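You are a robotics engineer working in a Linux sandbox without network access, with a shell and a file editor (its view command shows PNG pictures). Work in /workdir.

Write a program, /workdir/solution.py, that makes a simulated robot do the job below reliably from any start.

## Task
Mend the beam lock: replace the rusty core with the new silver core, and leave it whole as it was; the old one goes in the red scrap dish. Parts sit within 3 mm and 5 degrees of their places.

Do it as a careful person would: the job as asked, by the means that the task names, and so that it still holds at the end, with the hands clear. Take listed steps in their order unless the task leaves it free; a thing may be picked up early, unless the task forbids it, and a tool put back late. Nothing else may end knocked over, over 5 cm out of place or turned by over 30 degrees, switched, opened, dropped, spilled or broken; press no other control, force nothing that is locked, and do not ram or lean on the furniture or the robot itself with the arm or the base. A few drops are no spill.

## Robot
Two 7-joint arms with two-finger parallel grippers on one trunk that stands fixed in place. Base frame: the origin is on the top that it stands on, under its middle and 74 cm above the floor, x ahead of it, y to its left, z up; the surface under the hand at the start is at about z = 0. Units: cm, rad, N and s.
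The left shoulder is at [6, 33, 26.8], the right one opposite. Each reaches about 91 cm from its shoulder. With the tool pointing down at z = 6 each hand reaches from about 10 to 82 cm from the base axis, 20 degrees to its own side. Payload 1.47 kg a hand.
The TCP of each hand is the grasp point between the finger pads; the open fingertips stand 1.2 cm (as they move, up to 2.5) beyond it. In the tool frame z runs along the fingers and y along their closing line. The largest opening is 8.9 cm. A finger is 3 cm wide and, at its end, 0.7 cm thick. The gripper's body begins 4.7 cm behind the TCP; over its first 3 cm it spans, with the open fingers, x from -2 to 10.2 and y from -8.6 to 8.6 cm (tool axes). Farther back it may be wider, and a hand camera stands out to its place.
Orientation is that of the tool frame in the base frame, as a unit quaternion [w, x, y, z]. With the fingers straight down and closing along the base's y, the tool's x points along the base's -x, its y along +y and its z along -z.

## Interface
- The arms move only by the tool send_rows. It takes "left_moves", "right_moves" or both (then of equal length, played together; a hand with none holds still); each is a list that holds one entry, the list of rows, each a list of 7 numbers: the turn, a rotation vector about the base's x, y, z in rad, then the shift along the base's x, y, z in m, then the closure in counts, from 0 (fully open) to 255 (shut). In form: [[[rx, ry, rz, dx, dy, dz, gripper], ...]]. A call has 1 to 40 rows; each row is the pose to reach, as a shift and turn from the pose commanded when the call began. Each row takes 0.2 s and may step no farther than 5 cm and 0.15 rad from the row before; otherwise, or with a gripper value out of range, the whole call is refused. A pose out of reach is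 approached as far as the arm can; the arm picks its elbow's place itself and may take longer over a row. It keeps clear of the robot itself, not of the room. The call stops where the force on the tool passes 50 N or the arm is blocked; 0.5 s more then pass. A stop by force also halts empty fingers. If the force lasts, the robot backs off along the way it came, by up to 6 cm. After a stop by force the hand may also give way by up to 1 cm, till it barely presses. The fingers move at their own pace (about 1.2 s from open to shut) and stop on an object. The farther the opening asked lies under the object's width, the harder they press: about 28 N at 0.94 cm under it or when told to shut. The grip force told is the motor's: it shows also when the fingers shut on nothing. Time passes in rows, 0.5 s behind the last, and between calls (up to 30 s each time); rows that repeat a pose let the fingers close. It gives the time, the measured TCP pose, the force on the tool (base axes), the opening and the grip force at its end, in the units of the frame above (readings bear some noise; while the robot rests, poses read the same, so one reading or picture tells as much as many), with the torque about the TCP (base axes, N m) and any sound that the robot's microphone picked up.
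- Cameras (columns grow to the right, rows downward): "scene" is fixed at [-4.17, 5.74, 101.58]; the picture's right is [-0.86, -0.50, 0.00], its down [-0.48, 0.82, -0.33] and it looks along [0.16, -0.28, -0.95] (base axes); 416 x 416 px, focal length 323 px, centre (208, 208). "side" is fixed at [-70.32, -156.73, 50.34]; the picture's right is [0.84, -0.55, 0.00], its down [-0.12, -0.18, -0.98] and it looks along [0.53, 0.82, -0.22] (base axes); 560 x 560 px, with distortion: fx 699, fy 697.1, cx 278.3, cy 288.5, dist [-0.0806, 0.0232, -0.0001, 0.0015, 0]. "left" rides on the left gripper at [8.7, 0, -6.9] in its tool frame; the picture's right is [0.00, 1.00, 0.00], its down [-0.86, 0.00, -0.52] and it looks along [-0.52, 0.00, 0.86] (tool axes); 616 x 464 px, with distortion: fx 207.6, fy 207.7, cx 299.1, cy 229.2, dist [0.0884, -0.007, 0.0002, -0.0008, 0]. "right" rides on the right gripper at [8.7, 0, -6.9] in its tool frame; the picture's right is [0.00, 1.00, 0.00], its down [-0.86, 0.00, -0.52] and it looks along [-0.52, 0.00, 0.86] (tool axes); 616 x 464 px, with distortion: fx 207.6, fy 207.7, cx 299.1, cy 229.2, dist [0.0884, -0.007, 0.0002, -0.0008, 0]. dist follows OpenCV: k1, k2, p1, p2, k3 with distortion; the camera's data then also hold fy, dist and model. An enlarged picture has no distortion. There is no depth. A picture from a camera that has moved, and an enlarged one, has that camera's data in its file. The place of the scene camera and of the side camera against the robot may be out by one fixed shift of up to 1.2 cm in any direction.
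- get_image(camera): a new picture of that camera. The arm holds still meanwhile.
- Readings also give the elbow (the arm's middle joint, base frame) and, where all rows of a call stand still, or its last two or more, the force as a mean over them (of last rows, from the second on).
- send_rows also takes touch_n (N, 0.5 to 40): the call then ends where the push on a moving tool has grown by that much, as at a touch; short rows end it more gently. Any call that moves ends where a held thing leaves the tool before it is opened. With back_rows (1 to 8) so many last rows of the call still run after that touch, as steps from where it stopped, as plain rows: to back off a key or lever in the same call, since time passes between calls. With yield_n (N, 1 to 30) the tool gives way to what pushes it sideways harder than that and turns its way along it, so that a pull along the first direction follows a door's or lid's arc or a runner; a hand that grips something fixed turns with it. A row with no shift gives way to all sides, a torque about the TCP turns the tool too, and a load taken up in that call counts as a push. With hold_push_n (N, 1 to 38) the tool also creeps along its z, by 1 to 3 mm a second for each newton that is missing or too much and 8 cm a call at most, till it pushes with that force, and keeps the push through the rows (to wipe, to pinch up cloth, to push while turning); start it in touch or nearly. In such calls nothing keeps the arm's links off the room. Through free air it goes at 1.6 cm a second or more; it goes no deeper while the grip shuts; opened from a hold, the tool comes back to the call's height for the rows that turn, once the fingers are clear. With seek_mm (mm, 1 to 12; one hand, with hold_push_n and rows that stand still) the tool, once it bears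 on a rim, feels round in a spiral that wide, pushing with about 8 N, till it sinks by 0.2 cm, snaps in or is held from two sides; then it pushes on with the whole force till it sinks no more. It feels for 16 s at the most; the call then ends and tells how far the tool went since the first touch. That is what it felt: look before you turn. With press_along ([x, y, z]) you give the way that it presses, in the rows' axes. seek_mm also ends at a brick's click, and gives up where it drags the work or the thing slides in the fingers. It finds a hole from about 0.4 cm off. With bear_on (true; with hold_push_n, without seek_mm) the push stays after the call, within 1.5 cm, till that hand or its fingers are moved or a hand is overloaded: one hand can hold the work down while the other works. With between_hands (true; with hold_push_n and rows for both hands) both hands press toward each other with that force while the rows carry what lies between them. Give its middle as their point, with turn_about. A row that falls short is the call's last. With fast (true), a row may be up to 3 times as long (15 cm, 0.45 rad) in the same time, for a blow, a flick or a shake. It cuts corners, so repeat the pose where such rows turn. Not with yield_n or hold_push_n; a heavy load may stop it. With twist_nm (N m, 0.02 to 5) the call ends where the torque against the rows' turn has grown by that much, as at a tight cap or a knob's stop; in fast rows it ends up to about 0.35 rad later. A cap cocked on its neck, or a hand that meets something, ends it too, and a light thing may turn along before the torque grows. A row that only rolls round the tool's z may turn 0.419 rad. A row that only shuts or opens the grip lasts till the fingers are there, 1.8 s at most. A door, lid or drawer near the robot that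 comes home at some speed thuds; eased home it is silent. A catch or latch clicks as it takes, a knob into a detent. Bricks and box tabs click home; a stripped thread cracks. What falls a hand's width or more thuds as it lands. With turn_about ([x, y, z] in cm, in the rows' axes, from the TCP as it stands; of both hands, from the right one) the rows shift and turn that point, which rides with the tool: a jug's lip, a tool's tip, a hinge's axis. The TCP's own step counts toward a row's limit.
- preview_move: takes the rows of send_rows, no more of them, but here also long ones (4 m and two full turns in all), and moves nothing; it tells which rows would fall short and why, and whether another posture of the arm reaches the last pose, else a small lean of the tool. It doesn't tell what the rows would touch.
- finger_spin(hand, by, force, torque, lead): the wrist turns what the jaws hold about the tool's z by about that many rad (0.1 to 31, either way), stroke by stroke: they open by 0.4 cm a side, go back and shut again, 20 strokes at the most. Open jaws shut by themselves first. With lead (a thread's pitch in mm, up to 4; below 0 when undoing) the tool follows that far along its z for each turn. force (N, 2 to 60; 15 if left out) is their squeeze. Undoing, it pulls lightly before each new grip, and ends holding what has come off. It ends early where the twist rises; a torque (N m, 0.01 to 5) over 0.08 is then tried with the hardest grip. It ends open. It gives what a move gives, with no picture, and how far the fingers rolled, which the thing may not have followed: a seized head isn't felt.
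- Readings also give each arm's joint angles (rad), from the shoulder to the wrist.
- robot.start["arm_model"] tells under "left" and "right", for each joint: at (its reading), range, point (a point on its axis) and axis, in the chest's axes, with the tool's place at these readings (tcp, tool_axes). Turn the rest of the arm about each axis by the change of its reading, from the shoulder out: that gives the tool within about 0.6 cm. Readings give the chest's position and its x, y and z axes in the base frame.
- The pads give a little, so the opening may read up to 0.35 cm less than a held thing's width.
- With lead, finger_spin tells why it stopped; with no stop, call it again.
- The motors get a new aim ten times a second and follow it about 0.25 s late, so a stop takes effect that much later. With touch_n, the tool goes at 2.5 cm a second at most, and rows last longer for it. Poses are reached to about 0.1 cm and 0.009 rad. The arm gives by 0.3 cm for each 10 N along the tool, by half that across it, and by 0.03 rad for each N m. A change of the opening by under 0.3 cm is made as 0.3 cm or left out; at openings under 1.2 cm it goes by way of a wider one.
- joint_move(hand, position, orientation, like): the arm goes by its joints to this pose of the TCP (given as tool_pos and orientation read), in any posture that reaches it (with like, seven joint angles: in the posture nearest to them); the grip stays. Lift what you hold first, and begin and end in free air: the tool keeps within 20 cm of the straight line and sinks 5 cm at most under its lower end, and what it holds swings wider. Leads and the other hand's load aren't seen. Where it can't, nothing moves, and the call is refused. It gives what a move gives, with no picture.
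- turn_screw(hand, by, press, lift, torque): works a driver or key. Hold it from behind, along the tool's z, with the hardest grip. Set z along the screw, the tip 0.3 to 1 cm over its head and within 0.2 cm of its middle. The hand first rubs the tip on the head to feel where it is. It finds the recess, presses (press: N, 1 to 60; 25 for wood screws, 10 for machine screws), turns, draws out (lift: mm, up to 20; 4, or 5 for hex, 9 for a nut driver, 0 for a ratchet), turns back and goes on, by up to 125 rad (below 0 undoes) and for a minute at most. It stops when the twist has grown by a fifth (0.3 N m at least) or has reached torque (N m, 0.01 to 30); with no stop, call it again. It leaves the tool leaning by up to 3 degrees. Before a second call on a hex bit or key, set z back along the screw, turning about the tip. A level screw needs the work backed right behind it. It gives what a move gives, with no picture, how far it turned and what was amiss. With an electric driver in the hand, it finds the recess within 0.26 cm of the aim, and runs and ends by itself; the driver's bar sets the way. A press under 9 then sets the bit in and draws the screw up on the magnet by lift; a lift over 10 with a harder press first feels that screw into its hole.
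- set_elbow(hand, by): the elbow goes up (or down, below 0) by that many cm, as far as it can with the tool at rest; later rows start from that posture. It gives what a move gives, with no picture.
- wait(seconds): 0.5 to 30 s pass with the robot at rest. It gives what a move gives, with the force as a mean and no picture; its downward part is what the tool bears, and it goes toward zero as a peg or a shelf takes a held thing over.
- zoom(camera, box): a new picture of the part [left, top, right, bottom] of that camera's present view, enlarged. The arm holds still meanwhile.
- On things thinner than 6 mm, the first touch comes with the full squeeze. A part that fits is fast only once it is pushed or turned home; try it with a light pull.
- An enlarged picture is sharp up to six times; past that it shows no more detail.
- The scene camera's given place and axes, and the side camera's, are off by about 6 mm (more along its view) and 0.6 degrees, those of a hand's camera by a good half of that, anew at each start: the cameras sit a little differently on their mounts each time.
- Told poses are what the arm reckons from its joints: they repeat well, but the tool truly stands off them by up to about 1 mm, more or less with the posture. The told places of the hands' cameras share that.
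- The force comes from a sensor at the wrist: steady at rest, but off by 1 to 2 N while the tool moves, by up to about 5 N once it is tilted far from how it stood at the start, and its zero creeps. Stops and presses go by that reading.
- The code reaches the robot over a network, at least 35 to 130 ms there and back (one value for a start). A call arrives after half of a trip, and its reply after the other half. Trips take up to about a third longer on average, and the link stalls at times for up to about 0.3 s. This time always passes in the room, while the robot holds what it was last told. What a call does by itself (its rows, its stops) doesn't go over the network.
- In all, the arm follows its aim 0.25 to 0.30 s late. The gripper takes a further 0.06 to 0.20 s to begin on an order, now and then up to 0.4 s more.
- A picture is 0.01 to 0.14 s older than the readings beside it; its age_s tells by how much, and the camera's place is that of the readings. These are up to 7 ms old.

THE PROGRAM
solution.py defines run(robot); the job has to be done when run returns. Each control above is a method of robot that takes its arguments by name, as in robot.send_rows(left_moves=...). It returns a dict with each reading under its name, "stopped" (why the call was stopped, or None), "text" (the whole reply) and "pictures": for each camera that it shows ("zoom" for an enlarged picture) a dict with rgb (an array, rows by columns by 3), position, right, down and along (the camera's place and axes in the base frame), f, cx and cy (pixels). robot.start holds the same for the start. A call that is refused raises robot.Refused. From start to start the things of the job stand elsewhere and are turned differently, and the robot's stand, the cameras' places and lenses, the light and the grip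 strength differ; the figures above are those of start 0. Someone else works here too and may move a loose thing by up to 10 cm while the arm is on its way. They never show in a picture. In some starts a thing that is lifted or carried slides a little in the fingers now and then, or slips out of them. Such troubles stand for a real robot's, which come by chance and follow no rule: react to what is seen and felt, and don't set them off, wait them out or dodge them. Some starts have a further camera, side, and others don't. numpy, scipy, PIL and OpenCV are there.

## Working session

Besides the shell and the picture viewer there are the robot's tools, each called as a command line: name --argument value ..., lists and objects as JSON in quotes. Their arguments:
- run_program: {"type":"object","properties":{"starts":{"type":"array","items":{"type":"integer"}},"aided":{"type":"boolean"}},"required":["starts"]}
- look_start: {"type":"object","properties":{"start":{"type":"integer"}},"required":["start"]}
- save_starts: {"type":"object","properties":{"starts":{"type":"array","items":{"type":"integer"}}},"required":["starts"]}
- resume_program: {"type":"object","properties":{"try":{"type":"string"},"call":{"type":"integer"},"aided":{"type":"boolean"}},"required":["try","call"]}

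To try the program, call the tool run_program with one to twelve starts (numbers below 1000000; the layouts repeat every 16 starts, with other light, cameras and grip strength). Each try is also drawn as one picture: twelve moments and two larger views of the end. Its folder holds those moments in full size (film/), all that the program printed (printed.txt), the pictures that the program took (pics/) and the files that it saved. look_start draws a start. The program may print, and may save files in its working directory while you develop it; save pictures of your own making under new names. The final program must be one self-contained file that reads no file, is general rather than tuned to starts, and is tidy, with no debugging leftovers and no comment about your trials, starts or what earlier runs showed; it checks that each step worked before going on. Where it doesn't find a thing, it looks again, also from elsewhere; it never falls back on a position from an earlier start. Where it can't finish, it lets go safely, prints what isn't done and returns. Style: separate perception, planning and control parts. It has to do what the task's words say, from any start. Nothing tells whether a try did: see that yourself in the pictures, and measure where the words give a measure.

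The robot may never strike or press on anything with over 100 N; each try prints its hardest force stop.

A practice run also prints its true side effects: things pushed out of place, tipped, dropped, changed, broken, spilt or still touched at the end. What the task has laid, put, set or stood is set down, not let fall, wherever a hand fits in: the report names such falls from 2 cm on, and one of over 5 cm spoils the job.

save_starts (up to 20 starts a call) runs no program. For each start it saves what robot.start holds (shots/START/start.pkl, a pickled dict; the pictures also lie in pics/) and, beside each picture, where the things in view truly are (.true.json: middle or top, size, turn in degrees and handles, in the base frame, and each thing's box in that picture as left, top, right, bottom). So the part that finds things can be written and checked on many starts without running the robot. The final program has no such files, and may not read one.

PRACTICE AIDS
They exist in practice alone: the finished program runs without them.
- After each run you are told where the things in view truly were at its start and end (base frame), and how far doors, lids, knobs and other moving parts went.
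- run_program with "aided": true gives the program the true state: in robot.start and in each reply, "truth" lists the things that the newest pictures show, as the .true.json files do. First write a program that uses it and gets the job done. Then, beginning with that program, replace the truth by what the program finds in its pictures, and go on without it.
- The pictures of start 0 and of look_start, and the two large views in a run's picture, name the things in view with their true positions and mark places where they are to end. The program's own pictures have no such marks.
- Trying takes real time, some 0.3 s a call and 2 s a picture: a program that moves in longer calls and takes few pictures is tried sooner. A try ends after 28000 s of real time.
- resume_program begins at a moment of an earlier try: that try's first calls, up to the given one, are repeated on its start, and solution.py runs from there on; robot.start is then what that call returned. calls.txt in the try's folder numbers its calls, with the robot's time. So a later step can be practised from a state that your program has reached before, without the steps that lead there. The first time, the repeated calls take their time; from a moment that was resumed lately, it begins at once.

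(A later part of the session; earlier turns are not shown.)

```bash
        point = thing.pose(thing.spot if at is None else at)
        view = self.view(hand, point, thing.size, self.whole(thing)[0])
        pose, support = self.refine(view, thing, thing.pose, 1.3)
        note('locate', hand, thing, view, pose, support)
        if support > self.SURE:
            thing.put(pose)
        return support > self.SURE

    def discover(self, hand, thing, point, radius):
        """Looks for a thing, turned any way, within a radius of a point. Tells whether it is there."""
        loose, subjects = isinstance(thing, Part), self.whole(thing)[0]
        view = self.view(hand, point, 1.2 * radius + thing.size / 2, subjects)
        shape = thing.outline or thing.shape
        step = max(0.2, thing.size / 25, radius / 55)
        shifts = grid(radius, step) + [point[0], point[1], 0]
        if loose:
            shifts[:, 2] = self.scene.ground(shifts, thing)
        guesses = []
        for rest in thing.rests if loose else [Pose()]:
            centred = rest.shifted(rest(thing.spot) * [-1, -1, 0])
            count = int(np.clip(4 * np.linalg.norm(centred(shape.points)[:, :2], axis=1).max() / step, 24, 96))
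            guesses += [Pose.level(0, 0, 0, yaw) @ centred for yaw in np.arange(count) * 2 * np.pi / count]
        spots = shifts + guesses[0](thing.spot)
        likely = view.shows(spots, []) & (shifts[:, 0] > 0)
        if thing.colour:
            likely &= thing.colour(*view.colours(spots, step * view.scale(point)).T)
        for other in self.scene.standing(thing):
            if loose and isinstance(other, Part) and other.base is None:
                likely &= np.linalg.norm(spots - other.pose(other.spot), axis=1) > 1.2
        best, most, near = None, self.SURE, None
        for score, guess in search(view, shape, guesses, shifts[likely], step, 5) if likely.any() else []:
            if near is None or np.linalg.norm(guess(thing.spot) - near) > 1.5:
                near = guess(thing.spot)
                close = self.view(hand, near, 1.4 * thing.size, subjects)
            pose, support = self.refine(close, thing, guess, 2 * step)
            note(f'discover {score:.2f}', hand, thing, close, pose, support)
            if support > most:
                best, most = pose, support
        if best:
            thing.put(best)
        return best is not None

    def measure_hold(self, hand, sure_of_height=False):
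        """Measures how the held part sits in the fingers. Tells whether it is seen there."""
        part = hand.part
        view = self.view(hand, part.pose([0, 0, 0.45 * part.length]), 0.9 * part.size, [part])
        pivot, guess = Pose(part.pose.pos, hand.pose.rot), part.pose
        turns = [nudged(guess, pivot, [0, 0, 0, 0, angle, 0]) for angle in np.arange(-8, 9) * 0.04]
        shifts = grid(0.9, 0.06, hand.pose.rot.T[[0, 2]])
        shifts = shifts[np.abs(shifts @ hand.pose.rot[:, 2]) < (0.01 if sure_of_height else 0.4)]
        doubts = [0.3, 0.06, 0.02 if sure_of_height else 0.08, *part.play]
        starts = [guess] + [start for _, start in search(view, part.shape, turns, shifts, 0.06, 3)]
        fits = [fit([(view, part.shape)], guess, pivot, doubts, 0.12, start) for start in starts]
        pose, support = max(fits, key=lambda entry: entry[1] - 0.1 * guess.gap(entry[0])[0])
        note('hold', hand, part, view, pose, support)
        if support > 0.7 * self.SURE:
            part.put(hand.pose.inverse() @ pose, hand)
        return support > 0.7 * self.SURE

    def measure_offer(self, hand, part):
        """Measures the part that the other hand holds out, head first. Tells whether it is seen."""
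        view = self.view(hand, part.pose([0, 0, 0.7 * part.length]), part.size, [part])
        rolls = np.arange(0, np.pi, 0.1) if part.shape is CORE_SHAPE else [0]
        turns = [part.pose.turned(UP, roll) for roll in rolls]
        fits = [fit([(view, part.shape)], start, start @ Pose([0, 0, part.length / 2]),
                    [0.2, 0.2, 0.1, 0.05, 0.05, 0.1], 0.12)
                for _, start in search(view, part.shape, turns, grid(0.8, 0.06, part.pose.rot.T[:2]), 0.06, 4)]
        pose, support = max(fits, key=lambda entry: entry[1], default=(None, 0))
        note('offer', hand, part, view, pose, support)
        if support > 0.8 * self.SURE:
            part.put(part.base.pose.inverse() @ pose, part.base)
        return support > 0.8 * self.SURE

    def is_bare(self, hand, pose, half):
        """Tells whether a patch of the table shows no edges."""
        view = self.view(hand, pose.pos, 1.3 * max(half))
        points = pose(grid(1, 0.05) * [*half, 0])
        points = points[view.shows(points)]
        if len(points) < 50:
            return True
        column, row = (view.project(points) / 3 + 1).astype(int).T
        busy = (view.edge_maps(3).max(0)[row, column] > 0.6).mean()
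        log('  bare', busy)
        return busy < 0.03
E
python - <<'E'
s=open('/workdir/src/c_plan.py').read()
old=s[s.index('class Room:'):s.index('class Planner:')]
new='''class Room:
    """The space that the arms may use, and the boxes in it that they keep clear of."""

    def __init__(self, scene):
        self.scene = scene
        self.low, self.high = np.array([-35.0, -70.0, 0.0]), np.array([68.0, 49.0, 88.0])
        self.fixed = [box([-2, 0, 6], [9.5, 3.5, 6]),       # the camera mast and its foot
                      box([0, 0, 45], [2.2, 2.2, 45], Pose([0, 0, 10], spin(Y, -0.245)))]

    def widen(self, points, by):
        """Takes the space to either side of some points as free of walls."""
        sideways = np.reshape(points, (-1, 3))[:, 1]
        self.low[1], self.high[1] = min(self.low[1], sideways.min() - by), max(self.high[1], sideways.max() + by)

    def to_things(self, points, parts=True, but=None):
        """How far each point is from the nearest box."""
        boxes = self.fixed + [(thing.pose @ frame, half) for thing in self.scene.standing(but)
                              if parts or not isinstance(thing, Part) for frame, half in thing.boxes]
        if self.scene.leaflet.pose is None:
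            boxes.append(box([50, 0, 14], [20, 100, 14]))    # what hasn't been seen yet
        least = np.inf
        for frame, half in boxes:
            out = np.abs(frame.local(points)) - half
            least = np.minimum(least, np.linalg.norm(np.maximum(out, 0), axis=-1) + np.minimum(out.max(-1), 0))
        return least

    def distance(self, points, parts=True):
        """How far each point is from the bounds and from the nearest box."""
        return np.minimum(np.minimum(points - self.low, self.high - points).min(-1), self.to_things(points, parts))


'''
s=s.replace(old,new)
s+='''

    # ---- grips and places

    def best_grip(self, part, opening, targets, sides=SIDES):
        """The hand and the grip that reach an upright part, and one of its targets, best."""
        def merit(side, grip):
            there = max((self.merit(side, approach(target @ grip), opening) for target in targets), default=1)
            return min(self.merit(side, approach(part.pose @ grip), opening), there)

        best, side, grip = max(((merit(side, grip), side, grip) for side in sides for grip in part.grips),
                               key=lambda entry: entry[0])
        if best < -0.15:
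            raise Failure(f"no hand reaches the {part.name}")
        return side, grip

    def side_grips(self, part):
        """Ways to take a lying part from above: the tool's pose, the width, and whether its head stays free."""
        pose, grips = part.pose, []
        heading = np.arctan2(pose.rot[1, 2], pose.rot[0, 2])
        points = Pose.level(*pose.pos[:2], 0, heading).local(pose(part.shape.points))
        lowest, length = points[:, 2].min(), points[:, 0].max()
        reach, width = part.stem
        ways = [(reach - 1.5 - back, 0, 0, width, True) for back in (0, 0.3, 0.6)]
        for middle in np.arange(1.0, length + 1, 0.4):
            ways.append((middle, 0, 0, 2 * np.abs(points[np.abs(points[:, 0] - middle) < 1.6, 1]).max(), False))
        ways += [(length / 2, aside, np.pi / 2, length, False) for aside in (0, -1.1, 1.1)]
        for (along, aside, turn, width, head_free), half_turn in itertools.product(ways, (0, np.pi)):
            tool = Pose([along, aside, lowest + 0.12 + fingertip(width)], spin(UP, turn + half_turn) @ DOWN)
            grips.append((Pose.level(*pose.pos[:2], 0, heading) @ tool, width, head_free))
        return grips

    def best_side_grip(self, part, sides=SIDES, to_hand_over=True):
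        """The hand and the side grip that have room for the fingers; if it can be, one that leaves the head free."""
        ranked = []
        for tool, width, head_free in self.side_grips(part):
            fingers = finger_balls(width + SPARE_OPENING)
            room = (self.room.to_things(tool(fingers[:, :3]) + 0.3 * UP, but=part) - fingers[:, 3]).min()
            central = -0.02 * np.linalg.norm((tool.pos - part.pose([0, 0, part.length / 2]))[:2])
            if room > -0.1:
                ranked.append((min(room, 0.3) + central + (head_free and to_hand_over and room > 0.15),
                               tool, width, head_free))
        ranked = sorted(ranked, key=lambda entry: -entry[0])[:12]
        options = []
        for (rank, tool, width, head_free), side in itertools.product(ranked, sides):
            merit = self.merit(side, approach(tool), width + SPARE_OPENING)
            if merit > -0.1:
                options.append((rank + 3 * min(merit, 0.35) + 0.1 * merit, side, tool, width, head_free))
        if not options:
            raise Failure(f"the fingers find no room at the {part.name}")
        return max(options, key=lambda entry: entry[0])[1:]

    def bare_spot(self, side, near, radius, opening):
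        """A pose of the tool, pointing down at the table, with room for a radius around it."""
        lock = self.room.scene.lock.pose.pos
        spots = grid(45, 2) + [lock[0], lock[1], 0]
        spots = spots[(spots[:, 0] > 12) & (spots[:, 0] < 48)]
        columns = np.min([np.linalg.norm((spots - arm.shoulder)[:, :2], axis=1) for arm in self.arms.values()], 0)
        room = np.minimum(self.room.to_things(spots + 0.5 * UP), columns - 8)
        cost = np.linalg.norm((spots - near)[:, :2], axis=1) + 15 * np.maximum(radius + 2 - room, 0)
        options, tried = [], []
        for spot in spots[np.argsort(cost)]:
            if len(tried) < 10 and all(np.linalg.norm(spot - old) > 5 for old in tried):
                tried.append(spot)
                for yaw in np.arange(4) * np.pi / 2:
                    tool = Pose(spot + 2.7 * UP, spin(UP, yaw) @ DOWN)
                    options.append((self.merit(side, approach(tool), opening) - 0.05 * len(tried), tool))
                if max(entry[0] for entry in options) > 0.6:
                    break
        return max(options, key=lambda entry: entry[0])[1]

    def lookout(self, point, height, sides=SIDES):
        """A hand and a pose of its tool from which its camera looks down on a point."""
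        options = []
        for away in (0, 6, 12):
            place = np.r_[point[:2] + away * unit(np.subtract([27, 0], point[:2]) + 1e-6), height]
            for side, yaw in itertools.product(sides, np.arange(4) * np.pi / 2):
                tool = Pose(place, spin(UP, yaw) @ DOWN)
                options.append((self.merit(side, [tool], 6) - 0.02 * away - 0.01 * yaw, side, tool))
            if max(entry[0] for entry in options) > 0.6:
                break
        return max(options, key=lambda entry: entry[0])[1:]

    @staticmethod
    def offer(side, hold):
        """The tool's pose for holding a part out to the other hand, with both tools leaning alike."""
        theirs = -hold.rot[:, 2]
        apart = unit(UP - theirs)
        up = -(UP + theirs) + 0.05 * X
        up = unit(up - apart * (up @ apart))
        aside = apart * (1 if side == "right" else -1)
        rot = np.array([np.cross(aside, up), aside, up])
        return Pose(MEETING - rot @ hold.pos, rot)


MEETING = np.array([28.0, 0.0, 23.0])
SPARE_OPENING = 1.0
HOVER = 6.0


def approach(tool, height=HOVER):
    return [tool.shifted(height * UP), tool]
'''
s=s.replace("        return short\n\n\n    # ---- grips","        return short\n\n    # ---- grips")
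# constants before use
i=s.index("\n\nMEETING = "); tail=s[i:]; s=s[:i]
s=s.replace("\n\nclass Kinematics:",tail.rstrip()+"\n\n\nclass Kinematics:",1)
open('/workdir/src/c_plan.py','w').write(s)

s=open('/workdir/src/d_control.py').read()
s=s.replace('''        self.part = None            # what it holds,
        self.hold = None            # that part's pose in the tool frame,
        self.width = None           # and the opening at which it was taken
''','''        self.part, self.width = None, None      # what it holds, and the opening at which it took it
''')
s=s.replace('''            part.pose = self.pose @ self.hold
            raise Lost(f"the {part.name} left the fingers")''','''            part.put(part.pose)
            raise Lost(f"the {part.name} left the fingers")''')
old=s[s.index('    def grasp('):s.index('    # ---- moves in contact')]
s=s.replace(old,'''    def grasp(self, part, least, most):
        """Shuts on a part. Tells whether the fingers stopped at a width that it has."""
        self.set_opening(0)
        if not least < self.opening < most:
            log('   grasp', self.opening, least, most)
            return False
        part.put(self.aim.inverse() @ part.pose, self)
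        self.part, self.width = part, self.opening
        return True

    def release(self, opening):
        if self.part and self.part.base is self:
            self.part.put(self.part.pose)
        self.part = None
        self.set_opening(opening)

''')
s=s.replace("[[*self.hold(ball[:3]), ball[3]] for ball in self.part.balls]","[[*self.part.local(ball[:3]), ball[3]] for ball in self.part.balls]")
s=s.replace('''self.rig.planner.room.put(f"struck {len(self.rig.planner.room.boxes)}", self.pose, [0, 0, 0], [2, 2, 2])''','''self.rig.planner.room.fixed.append(box(self.pose.pos + 2 * ahead, [2, 2, 2]))''')
open('/workdir/src/d_control.py','w').write(s)
E
cat > src/e_job.py <<'E'


# =============================================================================
# The job
# =============================================================================

@dataclass
class Socket:
    """A hole that takes a part: in which thing, the part's poses in it, and how deep it goes."""
    base: Thing
    seats: list
    depth: float
    snaps: bool


class Job:
    ATTEMPTS = 7
    SURVEY_HEIGHT = 37.0

    def __init__(self, robot):
        self.scene = Scene()
        self.room = Room(self.scene)
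        self.planner = Planner(robot.start, self.room)
        self.eyes = Eyes(robot, self.scene)
        self.rig = Rig(robot, self.planner)
        self.hands = self.rig.hands

    def steps(self):
        scene = self.scene
        return [("find the lock, the stand, the dish and the new core", self.survey),
                ("take the key out", lambda: self.park(scene.key, KEY_SLOT)),
                ("take the ring pin out", lambda: self.park(scene.pin, PIN_HOLE)),
                ("take the plate off", lambda: self.park(scene.plate)),
                ("put the rusty core in the scrap dish", self.scrap),
                ("fit the new core", lambda: self.fit(scene.new_core)),
                ("fit the plate", lambda: self.fit(scene.plate)),
                ("fit the ring pin", lambda: self.fit(scene.pin)),
                ("fit the key", lambda: self.fit(scene.key))]

    def attempt(self, step):
        """Does a step. After a mishap it begins anew, from where things then are."""
        for left in reversed(range(self.ATTEMPTS)):
            try:
                return step()
            except Failure as trouble:
                log('  TROUBLE', trouble)
                if not left:
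                    raise

    # ---- looking

    def survey(self):
        scene = self.scene
        for hand in self.hands.values():
            self.room.widen(hand.arm.balls(hand.joints, hand.opening)[0], 5)
            if hand.pose.pos[2] < self.SURVEY_HEIGHT:
                hand.slide((self.SURVEY_HEIGHT - hand.pose.pos[2]) * UP, 3)
        fixtures = [scene.lock, scene.leaflet, scene.stand, scene.dish]
        for k, (x, y) in enumerate([(25, -12), (25, 12), (25, -42), (25, 42), (33, -25), (33, 25)]):
            missing = [thing for thing in fixtures if thing.pose is None]
            hand = self.hands["left" if y > 0 else "right"]
            if k < 2 or (missing and y + 15 < self.room.high[1]):
                hand.travel([Pose([x, y, self.SURVEY_HEIGHT], DOWN)])
                if k < 2:
                    self.calibrate(hand)
                for thing in missing:
                    if self.eyes.discover(hand, thing, np.array([x, y, 0]), 36) and thing is scene.lock:
                        self.room.widen(thing.pose.pos, 60)
        for thing in fixtures:
            if thing.pose is None:
                raise Failure(f"the {thing.name} isn't seen")
        self.find(scene.new_core, scene.stand.pose.pos)

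    def calibrate(self, hand):
        """Shows a camera its own fingers, against another background if the first won't do."""
        for lean in (0, 0.35):
            hand.move(hand.aim.turned(Y, lean))
            sights = []
            for opening in (7.5, 4.5, 1.5):
                hand.set_opening(opening)
                sights += self.eyes.finger_sights(hand)
            hand.set_opening(7.5)
            if self.eyes.calibrate(hand.side, sights):
                return
        raise Failure(f"the {hand.side} camera doesn't make out its fingers")

    def find(self, thing, near, sides=SIDES):
        """Looks for a thing around a point, then all over the table."""
        thing.put(None)
        middle = self.scene.lock.pose.pos[1] if thing is not self.scene.lock else near[1]
        elsewhere = sorted((np.array([24, middle + aside, 0]) for aside in (0, -24, 24, -46, 46)),
                           key=lambda point: np.linalg.norm(point - near))
        for point, height, radius in [(near, 26, 12), (near, 35, 17)] + [(point, 35, 17) for point in elsewhere]:
            side, tool = self.planner.lookout(point, height, sides)
            hand = self.hands[side]
            if not hand.part:
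                hand.set_opening(7.5)
            hand.travel([tool])
            if self.eyes.discover(hand, thing, point * [1, 1, 0], radius):
                return
        raise Failure(f"the {thing.name} isn't seen")

    def check(self, hand, thing, at=None):
        """Measures a thing from near. If it isn't there, finds it and has the step begin anew."""
        if not self.eyes.locate(hand, thing, at):
            self.find(thing, thing.pose.pos, [hand.side] if hand.part else SIDES)
            raise Failure(f"the {thing.name} was not where it had been")

    # ---- the steps

    def park(self, part, hole=None):
        """Takes a part off the lock and puts it in a hole of the stand, or on the table."""
        scene = self.scene
        if part.base is None and scene.lock.pose.local(part.pose.pos)[2] < 2:
            return
        socket = hole and Socket(scene.stand, [hole, hole.turned(UP, np.pi)], 1.4, False)
        hand = self.fetch(part, [scene.stand.pose @ seat for seat in socket.seats] if socket else [], False)
        if socket and part.upright:
            self.insert(hand, socket)
        else:
            self.lay_aside(hand)

    def scrap(self):
        part, dish = self.scene.old_core, self.scene.dish
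        places = [Pose([x, y, 0.4], spin(UP, yaw)) for x, y in ((0, 0), (-2, -1), (2, -1), (-2, 1), (2, 1))
                  for yaw in np.arange(4) * np.pi / 2]
        hand = self.fetch(part, [dish.pose @ place for place in places[::3]], False)
        tools = [Pose(place.pos + 5 * UP, place.rot @ DOWN) for place in places]
        tool = max(tools, key=lambda tool: self.planner.merit(hand.side, approach(dish.pose @ tool), 3)
                   - 0.1 * np.linalg.norm(tool.pos[:2]))
        hand.travel(approach(dish.pose @ tool, 8))
        self.check(hand, dish)
        self.set_down(hand, dish.pose @ tool, 0.4)

    def fit(self, part):
        lock = self.scene.lock
        seats = [part.seat] + [part.seat.turned(UP, np.pi)] * (part.shape is CORE_SHAPE)
        hand = self.fetch(part, [lock.pose @ seat for seat in seats], True)
        self.insert(hand, Socket(lock, seats, part.depth, True))

    # ---- taking

    def fetch(self, part, targets, upright):
        """Gets a part into a hand, if need be by its head. Gives that hand."""
        if part.base not in self.hands.values():
            if part.upright:
                self.take(part, targets)
            else:
                self.pick_up(part, upright)
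        if upright and part.local.rot[2, 2] > -0.8:
            self.hand_over(part)
        return part.base

    def take(self, part, targets):
        """Takes an upright part from above, and draws it straight up."""
        opening = part.width + 1.5
        side, grip = self.planner.best_grip(part, opening, targets)
        hand = self.hands[side]
        hand.set_opening(opening)
        hand.travel(approach(part.pose @ grip))
        self.check(hand, part.base or part, part.local.pos + 2 * UP if part.base is self.scene.stand else None)
        self.close_on(hand, part, part.pose @ grip, part.width)
        self.rig.sounds = ""
        zero = hand.force
        hand.slide(1.2 * UP, 0.15)
        log('  pulled', part.name, hand.side, hand.force - zero, self.rig.sounds)
        hand.slide((HOVER - 1.2) * UP)

    def pick_up(self, part, to_hand_over):
        """Takes a lying part. Where its head can't stay free for the other hand, lays it elsewhere first."""
        for _ in range(3):
            side, tool, width, head_free = self.planner.best_side_grip(part, SIDES, to_hand_over)
            hand = self.hands[side]
            hand.set_opening(width + SPARE_OPENING)
            hand.travel(approach(tool))
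            grip = part.pose.inverse() @ tool
            self.check(hand, part)
            tool = part.pose @ grip
            tool = Pose(tool.pos, spin(UP, (tool @ Pose(rot=DOWN)).yaw) @ DOWN)
            log('  pick', side, grip.pos, width, head_free)
            self.close_on(hand, part, tool, width, 0.14 if head_free else 0.35)
            hand.slide(HOVER * UP)
            if head_free or not to_hand_over:
                return
            self.lay_aside(hand)
        raise Failure(f"the {part.name} can't be taken by its stem")

    def close_on(self, hand, part, tool, width, slack=0.14):
        opening = hand.opening
        hand.settle(tool.shifted(3 * UP))
        if not (hand.move(tool, 0.4, touch_n=6) and hand.grasp(part, width * (1 - slack) - 0.06,
                                                               width * (1 + slack) + 0.06)):
            log('   closing', hand.pose.pos - tool.pos)
            hand.set_opening(opening)
            hand.move(tool.shifted(HOVER * UP))
            raise Failure(f"the fingers missed the {part.name}")

    def hand_over(self, part):
        """The hand that holds a part by its stem holds it out, and the other takes it by its head."""
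        giver = part.base
        taker, opening = giver.other, part.width + 1.3
        giver.travel([self.planner.offer(giver.side, part.local)])
        taker.set_opening(opening)
        for _ in range(2):
            grip = max(part.grips, key=lambda grip: (part.pose @ grip).rot[:, 0] @ giver.pose.rot[:, 2])
            tool = part.pose @ grip
            taker.travel([tool @ Pose([0, 0, -5]), tool], beside_other=True)
            if not self.eyes.measure_offer(taker, part):
                raise Failure(f"the {part.name} isn't seen in the {giver.side} hand")
            grip = min(part.grips, key=lambda grip: (part.pose @ grip).gap(tool)[1])
            if (part.pose @ grip).gap(tool)[1] < 0.3:
                break
        tool = part.pose @ grip
        taker.settle(tool @ Pose([0, 0, -2.5]))
        if not (taker.move(tool, 0.3, touch_n=6) and taker.grasp(part, part.width - 0.15, part.width + 0.15)):
            taker.set_opening(opening)
            taker.move(tool @ Pose([0, 0, -5]))
            raise Failure(f"the {taker.side} hand missed the {part.name}")
        log('  both', giver.force, taker.force)
        giver.release(giver.width + 1.5)
        giver.move(giver.aim @ Pose([0, 0, -7]))
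        taker.move(taker.aim @ Pose([0, 0, -2]))

    # ---- putting

    def lay_aside(self, hand):
        """Sets the held part down on a bare spot of the table."""
        part = hand.part
        tool = self.planner.bare_spot(hand.side, hand.pose.pos, part.size, hand.opening + 1.5)
        hand.travel(approach(tool, 9))
        patch = Pose(tool.pos * [1, 1, 0], tool.rot)
        if not self.eyes.is_bare(hand, patch, [0.8 * part.size, 3.2]):
            self.room.fixed.append(box(patch.pos, [2, 2, 2]))
            raise Failure("the spot on the table is taken")
        self.set_down(hand, tool, 0)

    def set_down(self, hand, tool, ground):
        """Lowers the held part at a pose of the tool until it touches the ground, and lets go."""
        part = hand.part
        lowest = min((tool @ part.local)(part.shape.points)[:, 2].min(), tool.pos[2] - fingertip(hand.opening))
        tool = tool.shifted((ground - lowest) * UP)
        hand.move(tool.shifted(1.5 * UP), 0.5, touch_n=5) and hand.move(tool.shifted(-0.6 * UP), 0.12, touch_n=4)
        log('  set down', part.name, hand.pose.pos - tool.pos)
        hand.move(hand.pose.shifted(0.03 * UP))
        hand.release(hand.width + 1.2)
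        hand.slide(HOVER * UP)

    def insert(self, hand, socket):
        """Puts the held part into a socket."""
        part, base, depth = hand.part, socket.base, socket.depth
        seat = max(socket.seats, key=lambda seat: self.planner.merit(
            hand.side, approach(base.pose @ seat @ part.local.inverse()), hand.opening))
        hand.travel(approach(base.pose @ seat @ part.local.inverse(), depth + 4.5))
        self.check(hand, base, seat.pos + depth * UP)
        touched = False
        for _ in range(4):
            self.eyes.measure_hold(hand, touched)
            tool = base.pose @ seat @ part.local.inverse()
            hand.settle(tool.shifted((depth + 0.9) * UP))
            zero, self.rig.sounds = hand.force, ""
            if hand.slide(-1.4 * UP, 0.1, touch_n=5):
                hand.slide((tool.pos[2] - 0.1 - hand.aim.pos[2]) * UP, 0.15, touch_n=5)
            short = hand.pose.pos[2] - tool.pos[2]
            log('  insert', part.name, short, self.rig.sounds)
            if short > depth - 0.35:
                hand.seek(4)
                log('  after seek', hand.pose.pos - tool.pos)
            if hand.pose.pos[2] - tool.pos[2] < min(depth, short + 0.3) - 0.3 or short < depth - 0.35:
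                break
            # It stands on the rim, which tells how far it sticks out of the fingers.
            part.local = part.local.shifted((short - depth) * UP)
            touched = True
            hand.move(tool.shifted((depth + 3) * UP))
        else:
            raise Failure(f"the {part.name} doesn't find its hole")
        if socket.snaps:
            hand.press(18, zero, tool.pos[2] - 0.3)
        else:
            hand.move(hand.pose)
        hand.release(part.width + 1.3)
        part.put(seat, base)
        hand.aim = hand.pose
        hand.slide(3.4 * UP)
        if socket.snaps and "snap" not in self.rig.sounds:
            self.press_home(hand, part)
        hand.move(hand.aim.shifted(3 * UP))

    def press_home(self, hand, part):
        """Presses on top of a part with the fingertips."""
        opening, rot = 0, spin(UP, (hand.aim @ Pose(rot=DOWN)).yaw) @ DOWN
        if part is self.scene.plate:
            opening, rot = 2.2, rot @ spin(UP, np.pi / 2 if hand.joints[6] < 0 else -np.pi / 2)
        top = Pose(part.pose([0, 0, part.length + fingertip(opening)]), rot)
        hand.set_opening(opening)
        hand.settle(top.shifted(1.3 * UP))
        zero = hand.force
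        hand.slide(-1.3 * UP, 0.15, touch_n=5)
        hand.press(38, zero, top.pos[2] - 0.5)
        hand.slide(2 * UP)


KEY_SLOT, PIN_HOLE = Pose([3.4, -2, 0.9]), Pose([3.4, 3, 0.9])


def run(robot):
    job = Job(robot)
    for name, step in job.steps():
        log(name)
        job.attempt(step)
E
cat > dev/hook.py <<'E'


import pickle,time
np.set_printoptions(precision=2,suppress=True,linewidth=160)
OUT=open('log.txt','w')
def log(*a): print(*[round(float(x),2) if isinstance(x,(float,np.floating)) else x for x in a],file=OUT,flush=True)
LOG=[];TRUTH={}
NAMES={'beam lock':'carrier beam','stand':'core stand','scrap dish':'red scrap dish','leaflet':'beam lock leaflet','key':'blue key','ring pin':'ring pin','plate':'retaining plate','rusty core':'rusty core','new core':'new silver core'}
def note(tag,hand,thing,view,pose,support):
    t=TRUTH.get(NAMES[thing.name]); e=''
    if t and pose is not None:
        c=pose([0,0,thing.length/2]) if isinstance(thing,Part) else pose([0,9.65,0]) if thing.name=='leaflet' else pose.pos
        e=f"err {(c-t['centre'])[:3 if isinstance(thing,Part) else 2]} yaw {(np.degrees(pose.yaw)-t['yaw']+180)%360-180:.1f} tilt {np.degrees(np.arccos(min(1,pose.rot[2,2]))):.1f}/{t['tilt']}"
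    log(f'   [{len(LOG)}]',tag,hand.side[0],thing.name,support,e)
    LOG.append(dict(tag=tag,side=hand.side,name=thing.name,png=cv2.imencode('.png',view.rgb)[1],f=view.focal,centre=view.centre,camera=(view.camera.pos,view.camera.rot),blockers=[b.astype('f4') for b in view.blockers],
      pose=None if pose is None else (pose.pos,pose.rot),before=None if thing.pose is None else (thing.pose.pos,thing.pose.rot),support=support,truth=dict(TRUTH),tool=(hand.pose.pos,hand.pose.rot),opening=hand.opening,
      fitted=[p.name for p in JOB[0].scene.things if p.base is thing is JOB[0].scene.lock]))
JOB=[]
_init=Job.__init__
def init(s,robot): _init(s,robot); JOB.append(s)
Job.__init__=init
class Spy:
    def __init__(s,r): s._r=r; s.start=r.start; s.Refused=r.Refused
    def __getattr__(s,n):
        def f(**k):
            o=getattr(s._r,n)(**k)
            for t in o.get('truth') or []: TRUTH[t['name']]=t
            return o
        return f
_run=run
def run(robot):
    try: _run(Spy(robot))
    finally:
        pickle.dump(LOG,open('log.pkl','wb')); OUT.close()
        print(''.join(l for l in open('log.txt') if 'TROUBLE' in l)[:600],'cpu',round(time.process_time()))
E
cat > dev/build.sh <<'E'
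cd /workdir; cat src/a_head.py src/b1_shapes.py src/b2_models.py src/b3_scene.py src/c_plan.py src/d_control.py src/e_job.py dev/hook.py $@ > solution.py; python -m pyflakes solution.py 2>/dev/null; python -c "import solution"
E
sh dev/build.sh
```

```text
(no output)
```

run_program --starts '[0]' --aided true

```text
start 0: the program crashed; ended at 262 s after 202 calls; force stops 0; side effects: none; picture: runs/018_start0/film.png
truly, at the start (base frame, cm): carrier beam middle [23.3, -23.7, 4.2], turned -94.0 degrees; new silver core middle [19.4, 15.7, 0.9], turned 140.0 degrees; retaining plate middle [23.3, -23.7, 8.1], turned -94.0 degrees; ring pin middle [26.1, -23.9, 8.5], turned -94.0 degrees; blue key middle [23.3, -23.7, 8.8], turned -94.0 degrees; rusty core middle [23.3, -23.7, 6.9], turned -94.0 degrees; scrap dish top [15.0, -55.0, 0.4], turned -97.0 degrees; beam lock leaflet middle [45.4, -29.0, 13.3], turned -102.0 degrees; core stand middle [19.2, 6.6, 1.2], turned -100.0 degrees; red scrap dish middle [15.0, -55.0, 1.5], turned -97.0 degrees
truly, at the end (base frame, cm): carrier beam middle [23.3, -23.6, 4.2], turned -94.0 degrees; new silver core middle [19.4, 15.7, 0.9], turned 140.0 degrees; retaining plate middle [35.4, 2.3, 0.4], turned 90.0 degrees; ring pin middle [22.9, 1.0, 1.3], turned -35.0 degrees; blue key middle [16.6, 3.4, 3.5], turned -100.0 degrees; rusty core middle [11.3, -53.0, 2.1], turned 84.0 degrees; scrap dish top [15.0, -55.0, 0.4], turned -97.0 degrees; core stand middle [19.2, 6.7, 1.2], turned -100.0 degrees; beam lock leaflet middle [45.4, -29.0, 13.3], turned -102.0 degrees
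truly, parts that move: brown carton back bottom flap turns from 90 (shut) to 0 (open) degrees: 0 at the start, 0 to 0 on the way, 0 at the end; brown carton right bottom flap turns from 90 (shut) to 0 (open) degrees: -0 at the start, -0 to -0 on the way, -0 at the end; brown carton left bottom flap turns from 90 (shut) to 0 (open) degrees: 0 at the start, 0 to 0 on the way, 0 at the end; brown carton front bottom flap turns from 90 (shut) to 0 (open) degrees: 0 at the start, 0 to 0 on the way, 0 at the end
  TROUBLE the new core was not where it had been
  TROUBLE the fingers find no room at the new core
  TROUBLE the fingers find no room at the new core
  TROUBLE the fingers find no room at the new core
  TROUBLE the fingers find no room at the new core
  TROUBLE the fingers find no room at the new core
  TROUBLE the fingers find no room at the new core
 cpu 23
Traceback (most recent call last):
  File "solution.py", line 1575, in run
    try: _run(Spy(robot))
         ~~~~^^^^^^^^^^^^
  File "solution.py", line 1543, in run
    job.attempt(step)
    ~~~~~~~~~~~^^^^^^
  File "solution.py", line 1278, in attempt
    return step()
  File "solution.py", line 1269, in <lambda>
    ("fit the new core", lambda: self.fit(scene.new_core)),
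                                 ~~~~~~~~^^^^^^^^^^^^^^^^
  File "solution.py", line 1372, in fit
    hand = self.fetch(part, [lock.pose @ seat for seat in seats], True)
  File "solution.py", line 1383, in fetch
    self.pick_up(part, upright)
    ~~~~~~~~~~~~^^^^^^^^^^^^^^^
  File "solution.py", line 1406, in pick_up
    side, tool, width, head_free = self.planner.best_side_grip(part, SIDES, to_hand_over)
                                   ~~~~~~~~~~~~~~~~~~~~~~~~~~~^^^^^^^^^^^^^^^^^^^^^^^^^^^
  File "solution.py", line 983, in best_side_grip
    raise Failure(f"the fingers find no room at the {part.name}")
<run_path>.Failure: the fingers find no room at the new core
```

```bash
cd /workdir; ls; ls runs | tail -5; cat runs/018_start0/log.txt | head -150
```

```text
dev
log.txt
pics
runs
shots
solution.py
src
start0
016_start13
016_start15
016_start6
017_start0
018_start0
find the lock, the stand, the dish and the new core
  calibrated right 0.91 [ 0.11 -0.41 -0.38]
   [0] discover 0.65 r beam lock 0.78 err [-0.08 -0.09] yaw 0.4 tilt 0.0/0
   [1] discover 0.65 r beam lock 0.69 err [-0.08 -0.08] yaw -179.7 tilt 0.0/0
   [2] discover 0.52 r beam lock 0.35 err [-0.39  5.55] yaw -179.8 tilt 0.0/0
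   [3] discover 0.51 r beam lock 0.33 err [-0.38  5.55] yaw 0.2 tilt 0.0/0
   [4] discover 0.49 r beam lock 0.78 err [-0.08 -0.09] yaw 0.4 tilt 0.0/0
   [5] discover 0.72 r leaflet 0.72 err [ 0.2  -0.24] yaw -0.2 tilt 0.0/0
   [6] discover 0.64 r leaflet 0.7 err [ 0.2  -0.24] yaw -0.3 tilt 0.0/0
   [7] discover 0.56 r leaflet 0.39 err [ 4.68 20.49] yaw -0.2 tilt 0.0/0
   [8] discover 0.55 r leaflet 0.36 err [12.77 14.45] yaw 170.7 tilt 0.0/0
   [9] discover 0.54 r leaflet 0.53 err [-5.49  3.56] yaw -120.9 tilt 0.0/0
   [10] discover 0.72 r stand 0.9 err [-0.15 -0.08] yaw -0.1 tilt 0.0/0
   [11] discover 0.47 r stand 0.32 err [-3.73  0.38] yaw 179.9 tilt 0.0/0
   [12] discover 0.45 r stand 0.23 err [ 0.71 -0.48] yaw -169.1 tilt 0.0/0
   [13] discover 0.45 r stand 0.27 err [ 0.42 -1.69] yaw 87.3 tilt 0.0/0
   [14] discover 0.42 r stand 0.25 err [1.46 0.55] yaw -88.4 tilt 0.0/0
   [15] discover 0.41 r scrap dish 0.51 err [-1.85  3.9 ] yaw 90.3 tilt 0.0/0
   [16] discover 0.34 r scrap dish 0.26 err [-2.11  3.46] yaw 68.9 tilt 0.0/0
   [17] discover 0.32 r scrap dish 0.2 err [0.16 4.2 ] yaw 150.9 tilt 0.0/0
   [18] discover 0.31 r scrap dish 0.22 err [0.4  4.54] yaw 113.8 tilt 0.0/0
   [19] discover 0.29 r scrap dish 0.27 err [0.4  4.56] yaw 170.6 tilt 0.0/0
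  calibrated left 0.92 [-0.17  0.21 -0.1 ]
   [20] discover 0.54 l new core 0.4 err [  1.14 -19.08   4.72] yaw -151.0 tilt 77.5/81
   [21] discover 0.51 l new core 0.38 err [ 11.25 -20.14  -0.06] yaw -158.9 tilt 81.5/81
   [22] discover 0.50 l new core 0.67 err [ -4.91 -11.62   1.81] yaw -60.2 tilt 80.9/81
   [23] discover 0.50 l new core 0.3 err [-0.51  0.48 -0.05] yaw -78.8 tilt 82.0/81
   [24] discover 0.49 l new core 0.47 err [ 10.42 -19.69  -0.06] yaw -156.9 tilt 80.4/81
take the key out
   [25] locate l beam lock 0.75 err [0.02 0.05] yaw 0.4 tilt 0.0/0
  pulled key left [-0.4  0.6 -1.1] 
   [26] locate l stand 0.89 err [-0.04  0.06] yaw -0.1 tilt 0.0/0
   [27] hold l key 0.79 err [ 0.   -0.01 -0.05] yaw 0.1 tilt 2.7/0
  insert key -0.11 
take the ring pin out
   [28] locate l beam lock 0.78 err [0.   0.01] yaw 0.4 tilt 0.0/0
  pulled ring pin left [ 0.  -0.2 -2.7] 
   [29] locate l stand 0.89 err [-0.04  0.02] yaw -0.1 tilt 0.0/0
   [30] hold l ring pin 0.82 err [-0.01  0.15 -0.02] yaw -0.1 tilt 8.2/0
  insert ring pin 1.41 
   seek stopped in row 3 (left hand): it sank and bears again, or is held from two sides; the commanded pose is now the measured one None
  after seek [ 0.47 -0.49 -0.23]
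take the plate off
   [31] locate l beam lock 0.86 err [0.03 0.03] yaw 0.4 tilt 0.0/0
  pulled plate left [-0.2  2.5 -0.4] pop
  bare 0.02
  set down plate [ 0.01  0.05 -0.06]
put the rusty core in the scrap dish
   [32] locate r beam lock 0.79 err [-0.01  0.02] yaw 0.3 tilt 0.0/0
  pulled rusty core right [ 0.1  0.  -0.2] pop
   [33] locate r scrap dish 0.61 err [-3.75  1.99] yaw 90.5 tilt 0.0/0
  set down rusty core [-0.01 -0.02  0.37]
fit the new core
   [34] locate l new core 0.14 err [ -4.39 -12.57   1.83] yaw -65.8 tilt 89.3/81
   [35] discover 0.54 l new core 0.61 err [-11.55 -18.73  -0.06] yaw -50.2 tilt 82.3/81
   [36] discover 0.54 l new core 0.58 err [-14.44 -13.28  -0.06] yaw -139.6 tilt 84.1/81
   [37] discover 0.53 l new core 0.58 err [-11.55 -16.7   -0.06] yaw -50.2 tilt 82.2/81
   [38] discover 0.51 l new core 0.48 err [  2.36 -18.7    4.75] yaw -144.3 tilt 75.9/81
   [39] discover 0.50 l new core 0.46 err [-0.73  0.16 -0.03] yaw -79.2 tilt 78.2/81
  TROUBLE the new core was not where it had been
  TROUBLE the fingers find no room at the new core
  TROUBLE the fingers find no room at the new core
  TROUBLE the fingers find no room at the new core
  TROUBLE the fingers find no room at the new core
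  TROUBLE the fingers find no room at the new core
  TROUBLE the fingers find no room at the new core
```

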